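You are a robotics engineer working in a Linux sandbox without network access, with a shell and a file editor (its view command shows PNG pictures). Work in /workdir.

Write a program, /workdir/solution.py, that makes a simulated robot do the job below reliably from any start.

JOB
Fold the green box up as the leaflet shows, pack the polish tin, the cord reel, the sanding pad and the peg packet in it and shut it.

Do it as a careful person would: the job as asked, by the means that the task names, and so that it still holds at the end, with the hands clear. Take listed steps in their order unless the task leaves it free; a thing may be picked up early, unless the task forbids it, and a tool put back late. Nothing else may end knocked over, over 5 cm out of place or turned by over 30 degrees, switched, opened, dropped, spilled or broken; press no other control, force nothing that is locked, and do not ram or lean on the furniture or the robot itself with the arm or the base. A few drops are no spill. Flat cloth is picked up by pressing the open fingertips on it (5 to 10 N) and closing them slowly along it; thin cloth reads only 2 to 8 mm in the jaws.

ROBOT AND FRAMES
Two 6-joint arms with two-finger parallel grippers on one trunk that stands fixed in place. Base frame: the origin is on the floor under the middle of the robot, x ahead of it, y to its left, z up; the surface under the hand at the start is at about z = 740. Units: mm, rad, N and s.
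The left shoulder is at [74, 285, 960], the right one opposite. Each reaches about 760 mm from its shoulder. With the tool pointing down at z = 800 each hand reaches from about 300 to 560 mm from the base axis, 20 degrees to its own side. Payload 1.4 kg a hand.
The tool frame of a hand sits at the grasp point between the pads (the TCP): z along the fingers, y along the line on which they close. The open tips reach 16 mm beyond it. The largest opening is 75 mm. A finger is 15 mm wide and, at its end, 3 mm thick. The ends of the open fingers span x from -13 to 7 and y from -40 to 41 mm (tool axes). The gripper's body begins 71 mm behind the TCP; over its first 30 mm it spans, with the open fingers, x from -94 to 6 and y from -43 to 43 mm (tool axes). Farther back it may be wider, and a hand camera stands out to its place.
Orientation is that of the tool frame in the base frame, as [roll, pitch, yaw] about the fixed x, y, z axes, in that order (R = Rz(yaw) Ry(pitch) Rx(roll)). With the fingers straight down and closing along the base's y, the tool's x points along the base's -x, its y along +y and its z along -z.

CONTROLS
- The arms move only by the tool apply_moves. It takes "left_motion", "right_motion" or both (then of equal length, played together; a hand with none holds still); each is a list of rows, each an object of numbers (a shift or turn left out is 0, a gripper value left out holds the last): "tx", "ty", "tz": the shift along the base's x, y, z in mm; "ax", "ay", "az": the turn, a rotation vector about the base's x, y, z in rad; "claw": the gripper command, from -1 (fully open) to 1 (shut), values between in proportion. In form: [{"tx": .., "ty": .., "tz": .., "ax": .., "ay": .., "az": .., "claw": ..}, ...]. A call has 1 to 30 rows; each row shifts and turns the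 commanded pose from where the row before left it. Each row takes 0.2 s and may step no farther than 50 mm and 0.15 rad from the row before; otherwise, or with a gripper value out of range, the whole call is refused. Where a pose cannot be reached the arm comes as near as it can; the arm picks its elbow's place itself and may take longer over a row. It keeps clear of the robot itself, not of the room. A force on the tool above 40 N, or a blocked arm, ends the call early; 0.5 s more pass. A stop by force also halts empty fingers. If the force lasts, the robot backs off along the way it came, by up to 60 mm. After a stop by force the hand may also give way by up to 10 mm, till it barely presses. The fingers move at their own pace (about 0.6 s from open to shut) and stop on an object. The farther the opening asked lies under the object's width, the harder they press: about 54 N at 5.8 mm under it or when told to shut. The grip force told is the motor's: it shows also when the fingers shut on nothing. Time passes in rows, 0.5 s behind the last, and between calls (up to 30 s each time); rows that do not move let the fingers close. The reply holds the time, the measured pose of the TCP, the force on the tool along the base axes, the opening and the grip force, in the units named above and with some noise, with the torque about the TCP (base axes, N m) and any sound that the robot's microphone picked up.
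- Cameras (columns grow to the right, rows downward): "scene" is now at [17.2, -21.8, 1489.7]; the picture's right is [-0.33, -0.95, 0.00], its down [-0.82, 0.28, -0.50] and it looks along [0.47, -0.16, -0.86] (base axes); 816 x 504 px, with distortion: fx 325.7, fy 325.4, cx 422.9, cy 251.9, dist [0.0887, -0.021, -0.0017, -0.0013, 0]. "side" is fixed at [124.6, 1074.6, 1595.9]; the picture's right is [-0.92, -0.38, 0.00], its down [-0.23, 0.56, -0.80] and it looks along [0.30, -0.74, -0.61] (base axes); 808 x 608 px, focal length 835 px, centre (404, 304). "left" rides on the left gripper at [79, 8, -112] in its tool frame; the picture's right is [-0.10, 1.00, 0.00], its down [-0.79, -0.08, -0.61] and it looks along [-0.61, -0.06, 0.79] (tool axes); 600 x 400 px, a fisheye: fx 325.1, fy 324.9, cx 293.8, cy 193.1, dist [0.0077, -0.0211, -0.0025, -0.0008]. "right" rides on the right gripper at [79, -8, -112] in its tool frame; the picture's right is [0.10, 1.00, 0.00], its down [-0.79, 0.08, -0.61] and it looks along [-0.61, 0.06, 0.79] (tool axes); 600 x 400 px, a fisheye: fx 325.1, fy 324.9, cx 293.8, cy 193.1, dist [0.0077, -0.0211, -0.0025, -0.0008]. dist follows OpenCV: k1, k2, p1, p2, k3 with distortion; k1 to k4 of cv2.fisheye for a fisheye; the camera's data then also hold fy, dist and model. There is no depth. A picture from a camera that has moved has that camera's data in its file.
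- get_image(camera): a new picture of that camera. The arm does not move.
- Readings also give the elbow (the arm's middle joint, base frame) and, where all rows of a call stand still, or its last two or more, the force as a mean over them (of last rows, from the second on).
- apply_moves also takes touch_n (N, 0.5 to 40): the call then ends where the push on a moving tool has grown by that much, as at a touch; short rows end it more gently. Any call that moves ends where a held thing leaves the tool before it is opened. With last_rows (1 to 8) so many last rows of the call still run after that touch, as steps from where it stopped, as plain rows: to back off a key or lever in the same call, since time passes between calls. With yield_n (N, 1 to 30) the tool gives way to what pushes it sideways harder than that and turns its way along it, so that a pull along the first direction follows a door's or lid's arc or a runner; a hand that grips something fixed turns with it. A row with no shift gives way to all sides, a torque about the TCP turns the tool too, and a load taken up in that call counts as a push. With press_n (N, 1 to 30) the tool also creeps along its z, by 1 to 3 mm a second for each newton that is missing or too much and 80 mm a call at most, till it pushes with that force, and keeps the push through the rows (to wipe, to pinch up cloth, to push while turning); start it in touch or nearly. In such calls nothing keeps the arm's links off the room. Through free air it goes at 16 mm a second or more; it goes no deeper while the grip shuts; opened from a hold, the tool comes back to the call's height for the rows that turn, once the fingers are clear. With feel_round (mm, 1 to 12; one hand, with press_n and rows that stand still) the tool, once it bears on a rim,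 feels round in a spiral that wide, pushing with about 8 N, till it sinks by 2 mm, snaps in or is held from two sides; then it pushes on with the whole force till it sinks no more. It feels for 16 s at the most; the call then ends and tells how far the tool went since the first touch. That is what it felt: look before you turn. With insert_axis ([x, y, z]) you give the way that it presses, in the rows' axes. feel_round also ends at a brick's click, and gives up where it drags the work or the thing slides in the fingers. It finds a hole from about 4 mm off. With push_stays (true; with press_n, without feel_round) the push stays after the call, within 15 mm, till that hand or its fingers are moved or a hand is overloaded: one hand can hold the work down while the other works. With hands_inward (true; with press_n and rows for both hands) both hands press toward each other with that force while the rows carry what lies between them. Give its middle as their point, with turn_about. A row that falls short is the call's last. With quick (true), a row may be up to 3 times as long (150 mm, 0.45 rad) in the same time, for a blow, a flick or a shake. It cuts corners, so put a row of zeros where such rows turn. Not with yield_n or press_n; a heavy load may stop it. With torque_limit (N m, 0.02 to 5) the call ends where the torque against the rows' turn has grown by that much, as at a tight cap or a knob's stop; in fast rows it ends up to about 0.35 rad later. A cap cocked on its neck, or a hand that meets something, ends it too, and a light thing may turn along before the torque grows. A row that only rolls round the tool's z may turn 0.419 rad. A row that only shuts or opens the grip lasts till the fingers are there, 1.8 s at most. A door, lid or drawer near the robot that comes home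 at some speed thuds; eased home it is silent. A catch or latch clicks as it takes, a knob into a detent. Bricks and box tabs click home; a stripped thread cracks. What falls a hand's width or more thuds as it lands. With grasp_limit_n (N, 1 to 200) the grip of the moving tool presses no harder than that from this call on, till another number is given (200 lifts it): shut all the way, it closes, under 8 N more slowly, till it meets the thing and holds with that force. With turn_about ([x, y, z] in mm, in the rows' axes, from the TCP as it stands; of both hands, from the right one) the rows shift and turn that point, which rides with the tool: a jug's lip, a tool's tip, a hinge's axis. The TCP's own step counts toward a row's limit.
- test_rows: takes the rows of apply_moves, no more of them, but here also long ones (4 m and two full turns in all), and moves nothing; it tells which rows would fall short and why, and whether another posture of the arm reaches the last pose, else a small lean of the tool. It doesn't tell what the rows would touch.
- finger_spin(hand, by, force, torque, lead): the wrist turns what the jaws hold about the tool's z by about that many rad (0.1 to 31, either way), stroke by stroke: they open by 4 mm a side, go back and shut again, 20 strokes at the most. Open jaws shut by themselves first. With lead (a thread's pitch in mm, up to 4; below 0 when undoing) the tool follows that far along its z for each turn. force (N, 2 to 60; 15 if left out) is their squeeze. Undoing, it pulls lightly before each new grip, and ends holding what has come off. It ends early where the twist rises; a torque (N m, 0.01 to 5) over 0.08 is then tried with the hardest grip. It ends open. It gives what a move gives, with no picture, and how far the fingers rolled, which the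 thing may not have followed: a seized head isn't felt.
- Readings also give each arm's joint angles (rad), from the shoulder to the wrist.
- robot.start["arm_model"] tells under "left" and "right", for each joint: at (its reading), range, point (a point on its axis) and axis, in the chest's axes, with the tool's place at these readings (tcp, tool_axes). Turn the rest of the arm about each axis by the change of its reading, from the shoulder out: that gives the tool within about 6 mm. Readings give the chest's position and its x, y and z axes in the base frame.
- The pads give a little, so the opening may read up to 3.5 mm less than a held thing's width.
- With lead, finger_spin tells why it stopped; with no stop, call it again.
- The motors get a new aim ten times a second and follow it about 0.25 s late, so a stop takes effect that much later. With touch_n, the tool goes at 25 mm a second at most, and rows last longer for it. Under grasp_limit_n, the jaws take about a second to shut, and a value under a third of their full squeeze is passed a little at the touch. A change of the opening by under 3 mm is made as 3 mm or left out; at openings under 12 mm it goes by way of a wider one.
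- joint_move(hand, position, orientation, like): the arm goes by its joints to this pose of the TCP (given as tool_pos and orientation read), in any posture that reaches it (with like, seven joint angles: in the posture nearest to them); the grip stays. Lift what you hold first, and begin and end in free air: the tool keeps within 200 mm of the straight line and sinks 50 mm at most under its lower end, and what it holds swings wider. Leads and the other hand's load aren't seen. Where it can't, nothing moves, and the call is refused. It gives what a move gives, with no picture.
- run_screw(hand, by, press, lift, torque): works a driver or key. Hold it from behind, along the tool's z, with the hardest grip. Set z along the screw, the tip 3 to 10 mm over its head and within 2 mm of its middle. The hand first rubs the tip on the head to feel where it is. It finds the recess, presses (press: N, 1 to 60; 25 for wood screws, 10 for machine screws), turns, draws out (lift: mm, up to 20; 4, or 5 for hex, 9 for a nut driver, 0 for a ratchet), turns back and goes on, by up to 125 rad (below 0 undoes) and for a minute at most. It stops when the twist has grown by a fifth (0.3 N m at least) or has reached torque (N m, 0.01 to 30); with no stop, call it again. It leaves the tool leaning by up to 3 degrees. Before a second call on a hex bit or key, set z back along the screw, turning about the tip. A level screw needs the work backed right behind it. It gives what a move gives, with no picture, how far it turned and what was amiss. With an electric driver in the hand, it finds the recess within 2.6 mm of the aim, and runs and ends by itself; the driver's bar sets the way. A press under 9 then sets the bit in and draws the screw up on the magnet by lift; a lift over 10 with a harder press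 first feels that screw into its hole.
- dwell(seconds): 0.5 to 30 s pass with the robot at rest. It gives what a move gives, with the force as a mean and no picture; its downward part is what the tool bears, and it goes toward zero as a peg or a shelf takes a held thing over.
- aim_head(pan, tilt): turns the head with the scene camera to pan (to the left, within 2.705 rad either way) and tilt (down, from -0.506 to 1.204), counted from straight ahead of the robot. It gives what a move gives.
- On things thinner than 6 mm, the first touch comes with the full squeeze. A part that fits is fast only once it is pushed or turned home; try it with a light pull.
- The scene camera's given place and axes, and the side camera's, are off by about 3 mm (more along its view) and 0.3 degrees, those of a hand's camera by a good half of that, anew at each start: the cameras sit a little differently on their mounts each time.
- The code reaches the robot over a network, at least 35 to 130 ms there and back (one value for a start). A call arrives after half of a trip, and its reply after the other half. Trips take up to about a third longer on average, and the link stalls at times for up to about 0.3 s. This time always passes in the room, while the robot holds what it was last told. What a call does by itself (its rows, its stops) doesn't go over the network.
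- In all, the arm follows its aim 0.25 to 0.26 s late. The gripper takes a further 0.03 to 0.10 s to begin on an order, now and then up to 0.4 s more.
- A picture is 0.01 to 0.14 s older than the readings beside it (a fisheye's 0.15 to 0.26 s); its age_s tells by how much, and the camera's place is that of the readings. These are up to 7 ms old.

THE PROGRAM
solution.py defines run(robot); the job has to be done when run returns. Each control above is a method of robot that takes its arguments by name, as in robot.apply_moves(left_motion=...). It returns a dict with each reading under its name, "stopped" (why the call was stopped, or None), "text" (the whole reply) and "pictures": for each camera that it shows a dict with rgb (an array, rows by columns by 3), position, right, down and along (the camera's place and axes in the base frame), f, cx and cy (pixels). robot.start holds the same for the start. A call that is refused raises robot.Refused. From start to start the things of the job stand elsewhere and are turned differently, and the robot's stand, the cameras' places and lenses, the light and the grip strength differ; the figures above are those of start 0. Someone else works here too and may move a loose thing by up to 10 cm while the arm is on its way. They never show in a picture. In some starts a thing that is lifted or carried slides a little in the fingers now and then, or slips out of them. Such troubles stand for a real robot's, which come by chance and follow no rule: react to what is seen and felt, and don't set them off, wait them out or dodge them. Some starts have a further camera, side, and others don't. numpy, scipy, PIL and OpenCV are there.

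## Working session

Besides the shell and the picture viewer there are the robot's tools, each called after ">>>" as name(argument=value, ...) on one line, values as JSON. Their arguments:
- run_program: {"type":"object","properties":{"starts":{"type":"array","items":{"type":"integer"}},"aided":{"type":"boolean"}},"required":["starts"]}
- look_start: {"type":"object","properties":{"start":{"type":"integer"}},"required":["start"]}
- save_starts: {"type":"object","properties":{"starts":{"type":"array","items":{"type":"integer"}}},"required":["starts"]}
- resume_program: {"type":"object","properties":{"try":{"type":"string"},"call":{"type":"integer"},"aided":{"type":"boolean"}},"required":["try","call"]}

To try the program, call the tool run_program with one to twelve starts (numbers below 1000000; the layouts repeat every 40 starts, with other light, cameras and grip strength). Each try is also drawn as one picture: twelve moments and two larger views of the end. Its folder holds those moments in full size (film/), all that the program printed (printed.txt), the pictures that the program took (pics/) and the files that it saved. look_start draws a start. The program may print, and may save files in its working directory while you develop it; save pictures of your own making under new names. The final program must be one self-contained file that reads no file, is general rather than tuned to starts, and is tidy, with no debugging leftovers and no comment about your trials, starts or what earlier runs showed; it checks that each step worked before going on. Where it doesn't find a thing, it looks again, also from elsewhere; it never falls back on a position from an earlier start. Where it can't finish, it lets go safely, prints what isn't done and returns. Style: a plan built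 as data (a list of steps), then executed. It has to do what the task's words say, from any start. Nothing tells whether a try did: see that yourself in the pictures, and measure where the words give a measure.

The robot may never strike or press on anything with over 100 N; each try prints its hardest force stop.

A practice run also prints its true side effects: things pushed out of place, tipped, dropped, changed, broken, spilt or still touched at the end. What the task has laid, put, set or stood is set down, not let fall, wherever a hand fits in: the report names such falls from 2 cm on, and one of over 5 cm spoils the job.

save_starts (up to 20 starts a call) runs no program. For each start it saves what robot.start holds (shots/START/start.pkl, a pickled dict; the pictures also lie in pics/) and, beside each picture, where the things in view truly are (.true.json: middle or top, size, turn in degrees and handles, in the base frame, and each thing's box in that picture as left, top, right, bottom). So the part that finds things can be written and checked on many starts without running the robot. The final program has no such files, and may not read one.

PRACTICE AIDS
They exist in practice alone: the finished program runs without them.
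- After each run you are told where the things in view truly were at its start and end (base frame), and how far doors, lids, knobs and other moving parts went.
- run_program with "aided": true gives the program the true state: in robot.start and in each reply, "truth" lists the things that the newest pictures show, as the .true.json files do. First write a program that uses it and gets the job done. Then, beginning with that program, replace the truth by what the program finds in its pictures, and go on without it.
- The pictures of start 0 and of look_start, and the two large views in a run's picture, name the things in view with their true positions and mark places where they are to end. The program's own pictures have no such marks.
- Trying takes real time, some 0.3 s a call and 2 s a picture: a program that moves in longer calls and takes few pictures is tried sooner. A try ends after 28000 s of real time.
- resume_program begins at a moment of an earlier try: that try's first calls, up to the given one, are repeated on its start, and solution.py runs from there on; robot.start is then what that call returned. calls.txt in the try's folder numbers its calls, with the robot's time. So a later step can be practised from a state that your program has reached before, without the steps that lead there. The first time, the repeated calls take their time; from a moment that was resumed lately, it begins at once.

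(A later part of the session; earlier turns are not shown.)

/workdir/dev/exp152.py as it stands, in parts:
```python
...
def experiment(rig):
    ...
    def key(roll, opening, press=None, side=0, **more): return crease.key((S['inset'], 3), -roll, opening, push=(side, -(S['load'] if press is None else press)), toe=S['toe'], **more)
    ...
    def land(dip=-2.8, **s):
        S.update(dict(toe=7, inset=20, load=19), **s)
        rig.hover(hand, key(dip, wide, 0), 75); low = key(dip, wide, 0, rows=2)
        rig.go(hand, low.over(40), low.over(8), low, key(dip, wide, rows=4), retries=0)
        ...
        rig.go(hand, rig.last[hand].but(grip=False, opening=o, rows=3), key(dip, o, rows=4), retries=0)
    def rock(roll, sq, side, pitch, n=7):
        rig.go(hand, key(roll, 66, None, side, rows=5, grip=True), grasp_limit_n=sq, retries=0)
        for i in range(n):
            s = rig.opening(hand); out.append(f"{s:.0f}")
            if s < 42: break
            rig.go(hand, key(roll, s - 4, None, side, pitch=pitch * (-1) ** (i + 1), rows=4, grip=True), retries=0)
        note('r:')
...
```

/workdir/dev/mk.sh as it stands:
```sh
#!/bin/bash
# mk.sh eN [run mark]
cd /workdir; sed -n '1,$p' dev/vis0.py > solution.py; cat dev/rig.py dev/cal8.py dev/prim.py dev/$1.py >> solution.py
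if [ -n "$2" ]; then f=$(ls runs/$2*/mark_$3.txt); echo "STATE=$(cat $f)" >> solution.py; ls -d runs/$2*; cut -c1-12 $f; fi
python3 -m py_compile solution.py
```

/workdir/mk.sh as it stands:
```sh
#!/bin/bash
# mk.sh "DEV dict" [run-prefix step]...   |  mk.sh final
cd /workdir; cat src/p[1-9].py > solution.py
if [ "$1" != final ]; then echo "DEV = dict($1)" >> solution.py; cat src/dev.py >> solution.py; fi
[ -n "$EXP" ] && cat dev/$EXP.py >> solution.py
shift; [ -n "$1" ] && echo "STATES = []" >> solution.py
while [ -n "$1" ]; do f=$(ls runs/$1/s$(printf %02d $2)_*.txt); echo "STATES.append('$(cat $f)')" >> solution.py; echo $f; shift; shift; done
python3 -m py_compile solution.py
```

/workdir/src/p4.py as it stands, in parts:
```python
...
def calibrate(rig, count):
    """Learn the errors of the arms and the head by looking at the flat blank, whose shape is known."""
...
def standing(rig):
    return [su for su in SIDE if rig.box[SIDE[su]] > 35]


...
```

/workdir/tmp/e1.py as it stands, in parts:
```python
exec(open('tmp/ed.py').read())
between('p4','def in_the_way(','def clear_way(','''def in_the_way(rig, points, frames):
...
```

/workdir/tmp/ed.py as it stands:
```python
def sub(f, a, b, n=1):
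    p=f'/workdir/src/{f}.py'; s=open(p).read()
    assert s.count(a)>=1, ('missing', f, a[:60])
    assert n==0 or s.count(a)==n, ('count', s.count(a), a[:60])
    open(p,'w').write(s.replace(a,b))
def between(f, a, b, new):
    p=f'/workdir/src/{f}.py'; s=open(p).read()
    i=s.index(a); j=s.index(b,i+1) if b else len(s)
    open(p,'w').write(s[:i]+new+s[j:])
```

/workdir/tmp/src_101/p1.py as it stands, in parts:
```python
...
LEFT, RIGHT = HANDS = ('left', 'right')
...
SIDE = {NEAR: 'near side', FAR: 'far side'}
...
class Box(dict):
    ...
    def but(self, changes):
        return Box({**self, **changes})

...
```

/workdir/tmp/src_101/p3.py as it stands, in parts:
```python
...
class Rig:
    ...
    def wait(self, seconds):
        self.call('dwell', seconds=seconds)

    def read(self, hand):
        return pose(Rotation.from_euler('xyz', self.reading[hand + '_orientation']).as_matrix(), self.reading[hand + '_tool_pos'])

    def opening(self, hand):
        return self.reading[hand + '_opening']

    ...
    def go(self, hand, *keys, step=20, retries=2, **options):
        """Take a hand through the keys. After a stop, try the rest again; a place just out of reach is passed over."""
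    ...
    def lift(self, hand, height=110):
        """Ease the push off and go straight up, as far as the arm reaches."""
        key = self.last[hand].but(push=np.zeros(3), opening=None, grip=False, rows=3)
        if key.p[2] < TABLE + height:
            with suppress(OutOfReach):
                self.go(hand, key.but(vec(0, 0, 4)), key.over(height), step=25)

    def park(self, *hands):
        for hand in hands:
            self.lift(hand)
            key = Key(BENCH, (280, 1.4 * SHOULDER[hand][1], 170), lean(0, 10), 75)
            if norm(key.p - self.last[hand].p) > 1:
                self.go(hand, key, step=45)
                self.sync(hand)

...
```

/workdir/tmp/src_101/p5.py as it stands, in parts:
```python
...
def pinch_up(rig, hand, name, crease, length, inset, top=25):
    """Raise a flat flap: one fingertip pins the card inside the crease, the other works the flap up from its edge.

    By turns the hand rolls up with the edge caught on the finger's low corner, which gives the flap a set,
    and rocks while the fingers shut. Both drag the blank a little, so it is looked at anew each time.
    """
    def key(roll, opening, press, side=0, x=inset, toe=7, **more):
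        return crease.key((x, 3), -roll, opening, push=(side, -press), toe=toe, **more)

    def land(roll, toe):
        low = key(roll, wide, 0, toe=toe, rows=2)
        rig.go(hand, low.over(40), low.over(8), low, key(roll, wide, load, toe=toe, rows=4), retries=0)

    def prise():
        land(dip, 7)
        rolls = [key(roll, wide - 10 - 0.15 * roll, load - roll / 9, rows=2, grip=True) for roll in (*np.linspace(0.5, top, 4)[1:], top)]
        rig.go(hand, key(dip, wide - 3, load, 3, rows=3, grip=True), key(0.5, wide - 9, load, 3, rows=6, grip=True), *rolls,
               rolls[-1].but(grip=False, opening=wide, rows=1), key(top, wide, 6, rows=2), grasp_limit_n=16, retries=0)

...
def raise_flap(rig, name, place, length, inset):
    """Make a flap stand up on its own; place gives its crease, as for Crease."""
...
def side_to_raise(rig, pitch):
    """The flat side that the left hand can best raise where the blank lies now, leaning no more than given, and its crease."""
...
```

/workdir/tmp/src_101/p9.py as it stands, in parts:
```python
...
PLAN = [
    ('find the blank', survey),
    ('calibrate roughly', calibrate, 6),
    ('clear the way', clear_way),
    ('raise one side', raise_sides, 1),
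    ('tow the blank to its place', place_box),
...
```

>>> run_program(starts=[152,112,192,72,32,312], aided=true)

```text
start 152: the program ran to its end; ended at 147 s after 110 calls; force stops 0; side effects: none; picture: runs/104_start152/film.png
truly, at the start (base frame, mm): green box middle [475.0, 267.0, 741.0], turned -4.0 degrees; polish tin middle [404.0, -123.0, 750.0], turned -72.0 degrees; green box inside top [475.0, 269.0, 743.0], turned -4.0 degrees; cord reel middle [577.0, -147.0, 751.0], turned -13.0 degrees; sanding pad middle [372.0, -14.0, 750.0], turned 94.0 degrees; peg packet middle [295.0, -20.0, 750.0], turned -66.0 degrees; green box left side middle [365.0, 275.0, 741.0], turned to 0.0 degrees (shut 90.0, open 0.0); green box left front ear middle [358.0, 162.0, 741.0], turned to -0.0 degrees (shut 90.0, open 0.0); green box front wall middle [468.0, 157.0, 741.0], turned to -0.0 degrees (shut 90.0, open 0.0); green box left back ear middle [372.0, 385.0, 741.0], turned to 0.0 degrees (shut 90.0, open 0.0); green box wall top middle [466.0, 130.0, 741.0], turned to -0.0 degrees (shut 90.0, open 0.0); green box back wall middle [483.0, 378.0, 741.0], turned to -0.0 degrees (shut 90.0, open 0.0); green box inner wall middle [465.0, 103.0, 741.0], turned to 0.0 degrees (shut 90.0, open 0.0); green box right side middle [586.0, 260.0, 741.0], turned to 0.0 degrees (shut 90.0, open 0.0); green box right front ear middle [578.0, 148.0, 741.0], turned to -0.0 degrees (shut 90.0, open 0.0); green box left lid wing middle [389.0, 493.0, 741.0], turned to 0.0 degrees (shut 90.0, open 0.0)
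truly, at the end (base frame, mm): green box middle [461.0, 275.0, 741.0], turned -4.0 degrees; polish tin middle [404.0, -123.0, 750.0], turned -72.0 degrees; green box inside top [461.0, 276.0, 743.0], turned -4.0 degrees; cord reel middle [577.0, -147.0, 751.0], turned -13.0 degrees; sanding pad middle [372.0, -14.0, 750.0], turned 94.0 degrees; peg packet middle [295.0, -20.0, 750.0], turned -66.0 degrees; green box right side middle [571.0, 267.0, 744.0], turned to 5.4 degrees (shut 90.0, open 0.0); green box right back ear middle [578.0, 377.0, 744.0], turned to 0.8 degrees (shut 90.0, open 0.0); green box back wall middle [468.0, 385.0, 742.0], turned to 0.0 degrees (shut 90.0, open 0.0); box leaflet middle [753.0, 271.0, 873.0], turned -82.0 degrees; green box right front ear middle [563.0, 155.0, 744.0], turned to 0.5 degrees (shut 90.0, open 0.0); green box right lid wing middle [575.0, 487.0, 742.0], turned to 0.0 degrees (shut 90.0, open 0.0); green box front wall middle [453.0, 164.0, 742.0], turned to 0.2 degrees (shut 90.0, open 0.0); green box lid middle [475.0, 490.0, 742.0], turned to -0.0 degrees (shut 90.0, open 0.0); green box wall top middle [452.0, 137.0, 742.0], turned to -0.0 degrees (shut 90.0, open 0.0); green box left side middle [350.0, 282.0, 744.0], turned to 5.0 degrees (shut 90.0, open 0.0)
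truly, parts that move: green box left side turns from 90 (shut) to 0 (open) degrees: 0 at the start, 0 to 10.1 on the way, 5 at the end; green box left front ear turns from 90 (shut) to 0 (open) degrees: -0 at the start, -0 to -0 on the way, -0 at the end; green box front wall turns from 90 (shut) to 0 (open) degrees: -0 at the start, -0 to 0.2 on the way, 0.2 at the end; green box left back ear turns from 90 (shut) to 0 (open) degrees: 0 at the start, 0 to 0.1 on the way, 0.1 at the end; green box wall top turns from 90 (shut) to 0 (open) degrees: -0 at the start, -0 to -0 on the way, -0 at the end; green box back wall turns from 90 (shut) to 0 (open) degrees: -0 at the start, -0 to 0.2 on the way, 0 at the end; green box inner wall turns from 90 (shut) to 0 (open) degrees: 0 at the start, 0 to 0 on the way, 0 at the end; green box right side turns from 90 (shut) to 0 (open) degrees: 0 at the start, -0.1 to 7 on the way, 5.4 at the end

start 112: the program ran to its end; ended at 162 s after 123 calls; force stops 0; side effects: none; picture: runs/104_start112/film.png
truly, at the start (base frame, mm): green box middle [475.0, 267.0, 741.0], turned -4.0 degrees; polish tin middle [404.0, -124.0, 750.0], turned -72.0 degrees; green box inside top [476.0, 269.0, 743.0], turned -4.0 degrees; cord reel middle [577.0, -147.0, 751.0], turned -13.0 degrees; sanding pad middle [372.0, -14.0, 750.0], turned 94.0 degrees; peg packet middle [295.0, -20.0, 750.0], turned -66.0 degrees; green box left front ear middle [358.0, 162.0, 741.0], turned to -0.0 degrees (shut 90.0, open 0.0); green box left side middle [365.0, 274.0, 741.0], turned to 0.0 degrees (shut 90.0, open 0.0); green box inner wall middle [465.0, 103.0, 741.0], turned to 0.0 degrees (shut 90.0, open 0.0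); green box front wall middle [468.0, 157.0, 741.0], turned to -0.0 degrees (shut 90.0, open 0.0); green box wall top middle [466.0, 129.0, 741.0], turned to -0.0 degrees (shut 90.0, open 0.0); green box left back ear middle [372.0, 384.0, 741.0], turned to 0.0 degrees (shut 90.0, open 0.0); green box back wall middle [483.0, 378.0, 741.0], turned to -0.0 degrees (shut 90.0, open 0.0); green box right front ear middle [578.0, 148.0, 741.0], turned to -0.0 degrees (shut 90.0, open 0.0); green box right side middle [586.0, 260.0, 741.0], turned to 0.0 degrees (shut 90.0, open 0.0); green box left lid wing middle [389.0, 493.0, 741.0], turned to 0.0 degrees (shut 90.0, open 0.0)
truly, at the end (base frame, mm): green box middle [493.0, 269.0, 741.0], turned -6.0 degrees; polish tin middle [404.0, -124.0, 750.0], turned -72.0 degrees; green box inside top [493.0, 271.0, 743.0], turned -6.0 degrees; cord reel middle [577.0, -147.0, 751.0], turned -13.0 degrees; sanding pad middle [372.0, -14.0, 750.0], turned 94.0 degrees; peg packet middle [295.0, -20.0, 750.0], turned -66.0 degrees; green box left side middle [383.0, 279.0, 748.0], turned to 16.8 degrees (shut 90.0, open 0.0); green box left back ear middle [394.0, 389.0, 749.0], turned to 1.1 degrees (shut 90.0, open 0.0); green box back wall middle [503.0, 379.0, 742.0], turned to 0.2 degrees (shut 90.0, open 0.0); green box left front ear middle [373.0, 167.0, 749.0], turned to 0.3 degrees (shut 90.0, open 0.0); green box left lid wing middle [413.0, 497.0, 742.0], turned to 0.0 degrees (shut 90.0, open 0.0); green box front wall middle [482.0, 159.0, 742.0], turned to 0.3 degrees (shut 90.0, open 0.0); green box lid middle [513.0, 484.0, 742.0], turned to -0.2 degrees (shut 90.0, open 0.0); green box wall top middle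 [479.0, 131.0, 742.0], turned to -0.0 degrees (shut 90.0, open 0.0); green box right side middle [603.0, 258.0, 742.0], turned to 0.3 degrees (shut 90.0, open 0.0); green box right back ear middle [613.0, 368.0, 742.0], turned to 0.1 degrees (shut 90.0, open 0.0)
truly, parts that move: green box left front ear turns from 90 (shut) to 0 (open) degrees: -0 at the start, -0 to 0.3 on the way, 0.3 at the end; green box left side turns from 90 (shut) to 0 (open) degrees: 0 at the start, -0.3 to 38 on the way, 16.8 at the end; green box inner wall turns from 90 (shut) to 0 (open) degrees: 0 at the start, 0 to 0 on the way, 0 at the end; green box front wall turns from 90 (shut) to 0 (open) degrees: -0 at the start, -0 to 0.5 on the way, 0.3 at the end; green box wall top turns from 90 (shut) to 0 (open) degrees: -0 at the start, -0 to -0 on the way, -0 at the end; green box left back ear turns from 90 (shut) to 0 (open) degrees: 0 at the start, 0 to 1.4 on the way, 1.1 at the end; green box back wall turns from 90 (shut) to 0 (open) degrees: -0 at the start, -0 to 0.3 on the way, 0.2 at the end; green box right front ear turns from 90 (shut) to 0 (open) degrees: -0 at the start, -0 to -0 on the way, -0 at the end

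start 192: the program ran to its end; ended at 105 s after 72 calls; force stops 0; side effects: none; picture: runs/104_start192/film.png
truly, at the start (base frame, mm): green box middle [475.0, 267.0, 741.0], turned -4.0 degrees; polish tin middle [404.0, -124.0, 750.0], turned -72.0 degrees; green box inside top [476.0, 269.0, 743.0], turned -4.0 degrees; cord reel middle [577.0, -147.0, 751.0], turned -13.0 degrees; sanding pad middle [372.0, -14.0, 750.0], turned 94.0 degrees; peg packet middle [295.0, -20.0, 750.0], turned -66.0 degrees; green box left front ear middle [358.0, 162.0, 741.0], turned to -0.0 degrees (shut 90.0, open 0.0); green box left side middle [365.0, 274.0, 741.0], turned to 0.0 degrees (shut 90.0, open 0.0); green box front wall middle [468.0, 157.0, 741.0], turned to -0.0 degrees (shut 90.0, open 0.0); green box wall top middle [466.0, 129.0, 741.0], turned to -0.0 degrees (shut 90.0, open 0.0); green box inner wall middle [465.0, 103.0, 741.0], turned to 0.0 degrees (shut 90.0, open 0.0); green box left back ear middle [372.0, 384.0, 741.0], turned to 0.0 degrees (shut 90.0, open 0.0); green box back wall middle [483.0, 378.0, 741.0], turned to -0.0 degrees (shut 90.0, open 0.0); green box right front ear middle [578.0, 148.0, 741.0], turned to -0.0 degrees (shut 90.0, open 0.0); green box right side middle [586.0, 260.0, 741.0], turned to 0.0 degrees (shut 90.0, open 0.0); green box left lid wing middle [389.0, 493.0, 741.0], turned to 0.0 degrees (shut 90.0, open 0.0)
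truly, at the end (base frame, mm): green box middle [451.0, 270.0, 741.0], turned -4.0 degrees; polish tin middle [404.0, -124.0, 750.0], turned -72.0 degrees; green box inside top [451.0, 272.0, 743.0], turned -4.0 degrees; cord reel middle [577.0, -147.0, 751.0], turned -13.0 degrees; sanding pad middle [372.0, -14.0, 750.0], turned 94.0 degrees; peg packet middle [295.0, -20.0, 750.0], turned -66.0 degrees; green box right side middle [561.0, 262.0, 747.0], turned to 13.5 degrees (shut 90.0, open 0.0); green box right back ear middle [569.0, 372.0, 747.0], turned to 0.1 degrees (shut 90.0, open 0.0); green box back wall middle [459.0, 380.0, 741.0], turned to 0.0 degrees (shut 90.0, open 0.0); green box right front ear middle [552.0, 150.0, 747.0], turned to 0.0 degrees (shut 90.0, open 0.0); box leaflet middle [753.0, 271.0, 873.0], turned -82.0 degrees; green box right lid wing middle [568.0, 481.0, 742.0], turned to 0.0 degrees (shut 90.0, open 0.0); green box front wall middle [443.0, 159.0, 742.0], turned to 0.2 degrees (shut 90.0, open 0.0); green box lid middle [467.0, 486.0, 741.0], turned to -0.0 degrees (shut 90.0, open 0.0); green box wall top middle [441.0, 132.0, 742.0], turned to -0.0 degrees (shut 90.0, open 0.0); green box left side middle [341.0, 278.0, 743.0], turned to 3.5 degrees (shut 90.0, open 0.0)
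truly, parts that move: green box left front ear turns from 90 (shut) to 0 (open) degrees: -0 at the start, -0 to -0 on the way, -0 at the end; green box left side turns from 90 (shut) to 0 (open) degrees: 0 at the start, 0 to 7.1 on the way, 3.5 at the end; green box front wall turns from 90 (shut) to 0 (open) degrees: -0 at the start, -0 to 0.3 on the way, 0.2 at the end; green box wall top turns from 90 (shut) to 0 (open) degrees: -0 at the start, -0 to -0 on the way, -0 at the end; green box inner wall turns from 90 (shut) to 0 (open) degrees: 0 at the start, 0 to 0 on the way, 0 at the end; green box left back ear turns from 90 (shut) to 0 (open) degrees: 0 at the start, 0 to 0.1 on the way, 0.1 at the end; green box back wall turns from 90 (shut) to 0 (open) degrees: -0 at the start, -0 to 0.2 on the way, 0 at the end; green box right front ear turns from 90 (shut) to 0 (open) degrees: -0 at the start, -0 to -0 on the way, 0 at the end

start 72: the program ran to its end; ended at 150 s after 115 calls; force stops 0; side effects: none; picture: runs/104_start72/film.png
truly, at the start (base frame, mm): green box middle [475.0, 267.0, 741.0], turned -4.0 degrees; polish tin middle [404.0, -124.0, 750.0], turned -72.0 degrees; green box inside top [476.0, 269.0, 743.0], turned -4.0 degrees; cord reel middle [577.0, -147.0, 751.0], turned -13.0 degrees; sanding pad middle [372.0, -14.0, 750.0], turned 94.0 degrees; peg packet middle [295.0, -20.0, 750.0], turned -66.0 degrees; green box left front ear middle [358.0, 162.0, 741.0], turned to -0.0 degrees (shut 90.0, open 0.0); green box left side middle [365.0, 274.0, 741.0], turned to 0.0 degrees (shut 90.0, open 0.0); green box inner wall middle [465.0, 103.0, 741.0], turned to 0.0 degrees (shut 90.0, open 0.0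); green box front wall middle [468.0, 157.0, 741.0], turned to -0.0 degrees (shut 90.0, open 0.0); green box wall top middle [466.0, 129.0, 741.0], turned to -0.0 degrees (shut 90.0, open 0.0); green box left back ear middle [372.0, 384.0, 741.0], turned to 0.0 degrees (shut 90.0, open 0.0); green box back wall middle [483.0, 378.0, 741.0], turned to -0.0 degrees (shut 90.0, open 0.0); green box right front ear middle [578.0, 148.0, 741.0], turned to -0.0 degrees (shut 90.0, open 0.0); green box right side middle [586.0, 260.0, 741.0], turned to 0.0 degrees (shut 90.0, open 0.0); green box left lid wing middle [389.0, 493.0, 741.0], turned to 0.0 degrees (shut 90.0, open 0.0)
truly, at the end (base frame, mm): green box middle [494.0, 271.0, 741.0], turned -5.0 degrees; polish tin middle [404.0, -124.0, 750.0], turned -72.0 degrees; green box inside top [494.0, 272.0, 743.0], turned -5.0 degrees; cord reel middle [577.0, -147.0, 751.0], turned -13.0 degrees; sanding pad middle [372.0, -14.0, 750.0], turned 94.0 degrees; peg packet middle [295.0, -20.0, 750.0], turned -66.0 degrees; green box left side middle [384.0, 280.0, 748.0], turned to 15.4 degrees (shut 90.0, open 0.0); green box left back ear middle [394.0, 389.0, 748.0], turned to 1.1 degrees (shut 90.0, open 0.0); green box back wall middle [503.0, 381.0, 742.0], turned to 0.1 degrees (shut 90.0, open 0.0); green box left front ear middle [375.0, 168.0, 748.0], turned to 0.0 degrees (shut 90.0, open 0.0); green box left lid wing middle [411.0, 498.0, 742.0], turned to 0.2 degrees (shut 90.0, open 0.0); green box front wall middle [484.0, 160.0, 742.0], turned to 0.4 degrees (shut 90.0, open 0.0); green box lid middle [511.0, 486.0, 742.0], turned to -0.1 degrees (shut 90.0, open 0.0); green box wall top middle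 [482.0, 133.0, 742.0], turned to -0.1 degrees (shut 90.0, open 0.0); green box right side middle [604.0, 261.0, 742.0], turned to 0.2 degrees (shut 90.0, open 0.0); green box right back ear middle [613.0, 371.0, 742.0], turned to 0.2 degrees (shut 90.0, open 0.0)
truly, parts that move: green box left front ear turns from 90 (shut) to 0 (open) degrees: -0 at the start, -0 to 0.1 on the way, 0 at the end; green box left side turns from 90 (shut) to 0 (open) degrees: 0 at the start, -0.3 to 15.4 on the way, 15.4 at the end; green box inner wall turns from 90 (shut) to 0 (open) degrees: 0 at the start, 0 to 0 on the way, -0 at the end; green box front wall turns from 90 (shut) to 0 (open) degrees: -0 at the start, -0 to 0.7 on the way, 0.4 at the end; green box wall top turns from 90 (shut) to 0 (open) degrees: -0 at the start, -0.1 to -0 on the way, -0.1 at the end; green box left back ear turns from 90 (shut) to 0 (open) degrees: 0 at the start, 0 to 1.4 on the way, 1.1 at the end; green box back wall turns from 90 (shut) to 0 (open) degrees: -0 at the start, -0 to 0.2 on the way, 0.1 at the end; green box right front ear turns from 90 (shut) to 0 (open) degrees: -0 at the start, -0 to -0 on the way, -0 at the end

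start 32: the program ran to its end; ended at 150 s after 107 calls; force stops 0; side effects: none; picture: runs/104_start32/film.png
truly, at the start (base frame, mm): green box middle [475.0, 267.0, 741.0], turned -4.0 degrees; polish tin middle [404.0, -124.0, 750.0], turned -72.0 degrees; green box inside top [476.0, 269.0, 743.0], turned -4.0 degrees; cord reel middle [577.0, -147.0, 751.0], turned -13.0 degrees; sanding pad middle [372.0, -14.0, 750.0], turned 94.0 degrees; peg packet middle [295.0, -20.0, 750.0], turned -66.0 degrees; green box left side middle [365.0, 274.0, 741.0], turned to 0.0 degrees (shut 90.0, open 0.0); green box left front ear middle [358.0, 162.0, 741.0], turned to -0.0 degrees (shut 90.0, open 0.0); green box left back ear middle [372.0, 384.0, 741.0], turned to 0.0 degrees (shut 90.0, open 0.0); green box front wall middle [468.0, 157.0, 741.0], turned to -0.0 degrees (shut 90.0, open 0.0); green box wall top middle [466.0, 129.0, 741.0], turned to -0.0 degrees (shut 90.0, open 0.0); green box back wall middle [483.0, 378.0, 741.0], turned to -0.0 degrees (shut 90.0, open 0.0); green box inner wall middle [465.0, 103.0, 741.0], turned to 0.0 degrees (shut 90.0, open 0.0); green box right side middle [586.0, 260.0, 741.0], turned to 0.0 degrees (shut 90.0, open 0.0); green box left lid wing middle [389.0, 493.0, 741.0], turned to 0.0 degrees (shut 90.0, open 0.0); green box right front ear middle [578.0, 148.0, 741.0], turned to -0.0 degrees (shut 90.0, open 0.0)
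truly, at the end (base frame, mm): green box middle [449.0, 270.0, 741.0], turned -5.0 degrees; polish tin middle [404.0, -124.0, 750.0], turned -72.0 degrees; green box inside top [449.0, 271.0, 743.0], turned -5.0 degrees; cord reel middle [577.0, -147.0, 751.0], turned -13.0 degrees; sanding pad middle [372.0, -14.0, 750.0], turned 94.0 degrees; peg packet middle [295.0, -20.0, 750.0], turned -66.0 degrees; green box right side middle [558.0, 261.0, 749.0], turned to 17.6 degrees (shut 90.0, open 0.0); green box right back ear middle [567.0, 370.0, 749.0], turned to 0.9 degrees (shut 90.0, open 0.0); green box back wall middle [458.0, 380.0, 741.0], turned to 0.0 degrees (shut 90.0, open 0.0); box leaflet middle [753.0, 271.0, 873.0], turned -82.0 degrees; green box right front ear middle [549.0, 149.0, 749.0], turned to 0.3 degrees (shut 90.0, open 0.0); green box right lid wing middle [567.0, 480.0, 742.0], turned to 0.0 degrees (shut 90.0, open 0.0); green box front wall middle [440.0, 159.0, 742.0], turned to 0.2 degrees (shut 90.0, open 0.0); green box lid middle [467.0, 485.0, 742.0], turned to -0.0 degrees (shut 90.0, open 0.0); green box wall top middle [438.0, 132.0, 742.0], turned to -0.0 degrees (shut 90.0, open 0.0); green box left side middle [339.0, 279.0, 747.0], turned to 13.1 degrees (shut 90.0, open 0.0)
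truly, parts that move: green box left side turns from 90 (shut) to 0 (open) degrees: 0 at the start, 0 to 13.1 on the way, 13.1 at the end; green box left front ear turns from 90 (shut) to 0 (open) degrees: -0 at the start, -0 to -0 on the way, -0 at the end; green box left back ear turns from 90 (shut) to 0 (open) degrees: 0 at the start, 0 to 0.1 on the way, 0.1 at the end; green box front wall turns from 90 (shut) to 0 (open) degrees: -0 at the start, -0 to 0.4 on the way, 0.2 at the end; green box wall top turns from 90 (shut) to 0 (open) degrees: -0 at the start, -0 to -0 on the way, -0 at the end; green box back wall turns from 90 (shut) to 0 (open) degrees: -0 at the start, -0 to 0.2 on the way, 0 at the end; green box inner wall turns from 90 (shut) to 0 (open) degrees: 0 at the start, 0 to 0 on the way, 0 at the end; green box right side turns from 90 (shut) to 0 (open) degrees: 0 at the start, -0.2 to 36.4 on the way, 17.6 at the end

start 312: the program ran to its end; ended at 166 s after 116 calls; force stops 0; side effects: none; picture: runs/104_start312/film.png
truly, at the start (base frame, mm): green box middle [475.0, 267.0, 741.0], turned -4.0 degrees; polish tin middle [404.0, -123.0, 750.0], turned -72.0 degrees; green box inside top [475.0, 269.0, 743.0], turned -4.0 degrees; cord reel middle [577.0, -147.0, 751.0], turned -13.0 degrees; sanding pad middle [372.0, -14.0, 750.0], turned 94.0 degrees; peg packet middle [295.0, -20.0, 750.0], turned -66.0 degrees; green box left front ear middle [358.0, 162.0, 741.0], turned to -0.0 degrees (shut 90.0, open 0.0); green box left side middle [365.0, 275.0, 741.0], turned to 0.0 degrees (shut 90.0, open 0.0); green box front wall middle [468.0, 157.0, 741.0], turned to -0.0 degrees (shut 90.0,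 open 0.0); green box wall top middle [466.0, 130.0, 741.0], turned to -0.0 degrees (shut 90.0, open 0.0); green box inner wall middle [465.0, 103.0, 741.0], turned to 0.0 degrees (shut 90.0, open 0.0); green box left back ear middle [372.0, 385.0, 741.0], turned to 0.0 degrees (shut 90.0, open 0.0); green box right front ear middle [578.0, 148.0, 741.0], turned to -0.0 degrees (shut 90.0, open 0.0); green box back wall middle [483.0, 378.0, 741.0], turned to -0.0 degrees (shut 90.0, open 0.0); green work shorts middle [452.0, -564.0, 768.0], its own corners (two of the hem, then the upper outer ends) [[509.0, -510.0, 741.0], [490.0, -659.0, 741.0], [444.0, -598.0, 764.0], [387.0, -426.0, 742.0]], the middle of its top edge [456.0, -485.0, 766.0], 22% lying open; green box right side middle [586.0, 260.0, 741.0], turned to 0.0 degrees (shut 90.0, open 0.0)
truly, at the end (base frame, mm): green box middle [422.0, 270.0, 741.0], turned -5.0 degrees; polish tin middle [404.0, -123.0, 750.0], turned -72.0 degrees; green box inside top [423.0, 272.0, 743.0], turned -5.0 degrees; cord reel middle [577.0, -147.0, 751.0], turned -13.0 degrees; sanding pad middle [372.0, -14.0, 750.0], turned 94.0 degrees; peg packet middle [295.0, -20.0, 750.0], turned -66.0 degrees; green box right side middle [532.0, 260.0, 749.0], turned to 17.1 degrees (shut 90.0, open 0.0); green box right back ear middle [541.0, 370.0, 749.0], turned to 0.9 degrees (shut 90.0, open 0.0); green box back wall middle [432.0, 380.0, 741.0], turned to 0.0 degrees (shut 90.0, open 0.0); green box right front ear middle [521.0, 148.0, 749.0], turned to 0.0 degrees (shut 90.0, open 0.0); green box right lid wing middle [542.0, 480.0, 742.0], turned to 0.0 degrees (shut 90.0, open 0.0); green box lid middle [442.0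, 485.0, 742.0], turned to -0.0 degrees (shut 90.0, open 0.0); green box front wall middle [413.0, 160.0, 742.0], turned to 0.1 degrees (shut 90.0, open 0.0); green box left side middle [313.0, 280.0, 748.0], turned to 15.7 degrees (shut 90.0, open 0.0); green box left back ear middle [323.0, 390.0, 748.0], turned to 0.1 degrees (shut 90.0, open 0.0); green box wall top middle [410.0, 132.0, 742.0], turned to -0.0 degrees (shut 90.0, open 0.0)
truly, parts that move: green box left front ear turns from 90 (shut) to 0 (open) degrees: -0 at the start, -0 to -0 on the way, -0 at the end; green box left side turns from 90 (shut) to 0 (open) degrees: 0 at the start, 0 to 15.7 on the way, 15.7 at the end; green box front wall turns from 90 (shut) to 0 (open) degrees: -0 at the start, -0 to 0.4 on the way, 0.1 at the end; green box wall top turns from 90 (shut) to 0 (open) degrees: -0 at the start, -0 to -0 on the way, -0 at the end; green box inner wall turns from 90 (shut) to 0 (open) degrees: 0 at the start, 0 to 0 on the way, 0 at the end; green box left back ear turns from 90 (shut) to 0 (open) degrees: 0 at the start, 0 to 0.1 on the way, 0.1 at the end; green box right front ear turns from 90 (shut) to 0 (open) degrees: -0 at the start, -0 to 0.1 on the way, 0 at the end; green box back wall turns from 90 (shut) to 0 (open) degrees: -0 at the start, -0 to 0.2 on the way, 0 at the end
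```

```bash
cd /workdir; for s in 152 112 192 72 32 312; do echo == $s; grep -E "EXP|skip|CRASH|Error|TROUBLE" runs/104_start$s/out.txt | cut -c1-170; done
```

```text
== 152
[59]   EXP -1 5 big p25:28/2.7 set 2.7 x 473.0
[78]   EXP -1 5 minirock p1.5:62/10.1 61 61 61 61 61 61 61 r:61/7.1 set 5.2 x 471.0
[87]   EXP 1 5 pitchB p25:18/0.8 set 0.7 x 469.0
[95]   EXP 1 5 pushrock 42 STOP set -0.0 x 461.0
[110]   EXP 1 5 hold p1.5:67/7.0 w:67/7.0 o:73/0.6 p25:40/5.4 set 5.4 x 461.0
== 112
[59]   EXP -1 5 big p25:0/0.2 set 0.2 x 472.0
[78]   EXP -1 5 minirock p1.5:68/6.3 67 67 67 67 67 68 68 r:68/0.9 set 0.9 x 471.0
[87]   EXP -1 5 pitchB p25:33/1.4 set 1.4 x 466.0
[99]   EXP -1 5 pushrock 58 50 42 32 r:32/-0.2 set -0.2 x 485.0
[114]   EXP -1 5 hold p1.5:69/7.6 w:69/7.6 o:75/0.6 p25:43/2.2 set 2.2 x 482.0
[123]   EXP -1 5 push8 p25:57/37.0 set 16.8 x 493.0
[123]   skip 1 40 -90
== 192
[65]   EXP -1 5 hold p1.5:67/7.1 w:67/7.1 o:73/0.8 p25:31/3.4 set 3.4 x 471.0
[72]   EXP 1 5 push8 STOP set 13.5 x 451.0
== 72
[59]   EXP -1 5 big p25:0/0.2 set 0.2 x 475.0
[78]   EXP -1 5 minirock p1.5:60/6.0 61 61 61 61 61 61 61 r:61/0.2 set 0.2 x 474.0
[87]   EXP -1 5 pitchB p25:32/0.4 set 0.4 x 469.0
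[100]   EXP -1 5 pushrock 55 46 45 45 40 r:40/0.0 set 0.0 x 496.0
[115]   EXP -1 5 hold p1.5:69/6.9 w:69/6.9 o:75/0.8 p25:51/15.4 set 15.4 x 494.0
[115]   skip 1 40 -90
== 32
[66]   EXP -1 5 hold p1.5:68/6.7 w:67/6.7 o:72/0.7 p25:49/13.1 set 13.1 x 472.0
[73]   EXP 1 5 push8 STOP set 0.2 x 457.0
[82]   EXP 1 5 pitch25 p25:0/2.0 set 2.1 x 460.0
[107]   EXP 1 5 stairs p1.5:66/8.4 o:73/3.9 p4:66/14.6 o:72/2.6 p7:66/17.0 o:72/2.8 p12:65/24.5 o:72/6.1 p25:52/36.4 set 17.6 x 449.0
== 312
[64]   EXP -1 5 hold p1.5:70/7.5 w:70/7.5 o:74/0.7 p25:53/15.7 set 15.7 x 473.0
[73]   EXP 1 5 push8 p25:1/0.1 set 0.2 x 463.0
[82]   EXP 1 5 pitch25 p25:0/0.1 set 0.2 x 437.0
[107]   EXP 1 5 stairs p1.5:68/7.4 o:72/0.5 p4:67/11.0 o:74/0.1 p7:66/14.4 o:72/0.1 p12:42/1.6 o:49/-0.0 p25:0/1.5 set 1.6 x 423.0
[116]   EXP 1 5 big p25:58/40.8 STOP set 17.1 x 422.0
```

```bash
cd /workdir; cat > tmp/e2.py <<'E'
exec(open('tmp/ed.py').read())
between('p5','    def prise():','    def rock(','''    def lift(*rolls):
        return [key(dip, wide - 6, load, 3, rows=4, grip=True), key(0.5, wide - 9, load, 3, rows=4, grip=True),
                *[key(roll, wide - 10 - 0.15 * roll, load - roll / 9, rows=2, grip=True) for roll in (*rolls, rolls[-1])]]

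    def prise():
        land(dip, 7)
        rig.go(hand, *lift(1.5), grasp_limit_n=16, retries=0)
        rig.wait(5)
        if rig.opening(hand) > length:
            span, keys = min(wide, rig.opening(hand) + 7), lift(*np.linspace(0.5, top, 4)[1:])
            rig.go(hand, rig.last[hand].but(grip=False, opening=span, rows=3), key(dip, span, load, rows=4), retries=0)
            rig.go(hand, *keys, keys[-1].but(grip=False, opening=wide, rows=1), key(top, wide, 6, rows=2), retries=0)

''')
sub('p5','''    By turns the hand rolls up with the edge caught on the finger's low corner, which gives the flap a set,
    and rocks while the fingers shut. Both drag the blank a little, so it is looked at anew each time.''','''    By turns the hand prises, which gives the flap a set, and rocks while the fingers shut. To prise, it eases the
    edge off the bench, catches it anew on the finger's low corner and rolls up with it.
    Both drag the blank a little, so it is looked at anew each time.''')
E
python3 tmp/e2.py; cat > dev/exp2.py <<'E'

def suppress_few(rig):
    with suppress(Trouble): calibrate(rig, 6)
def one(rig, count):
    if len(standing(rig)) < count:
        rig.park(RIGHT)
        su, place = side_to_raise(rig, 28)
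        if place: raise_flap(rig, SIDE[su], place, 48, 20)
PLAN[1] = ("calibrate", suppress_few)
PLAN[2] = ('nothing', lambda rig: None)
PLAN[3] = ('one', one, 1)
PLAN[4] = ('nothing', lambda rig: None)
PLAN[5] = ('nothing', lambda rig: None)
PLAN[6] = ('two', one, 2)
E
EXP=exp2 ./mk.sh "save=0,tries=2,last=6,trace=('pinch_up',)"
```

```text
(no output)
```

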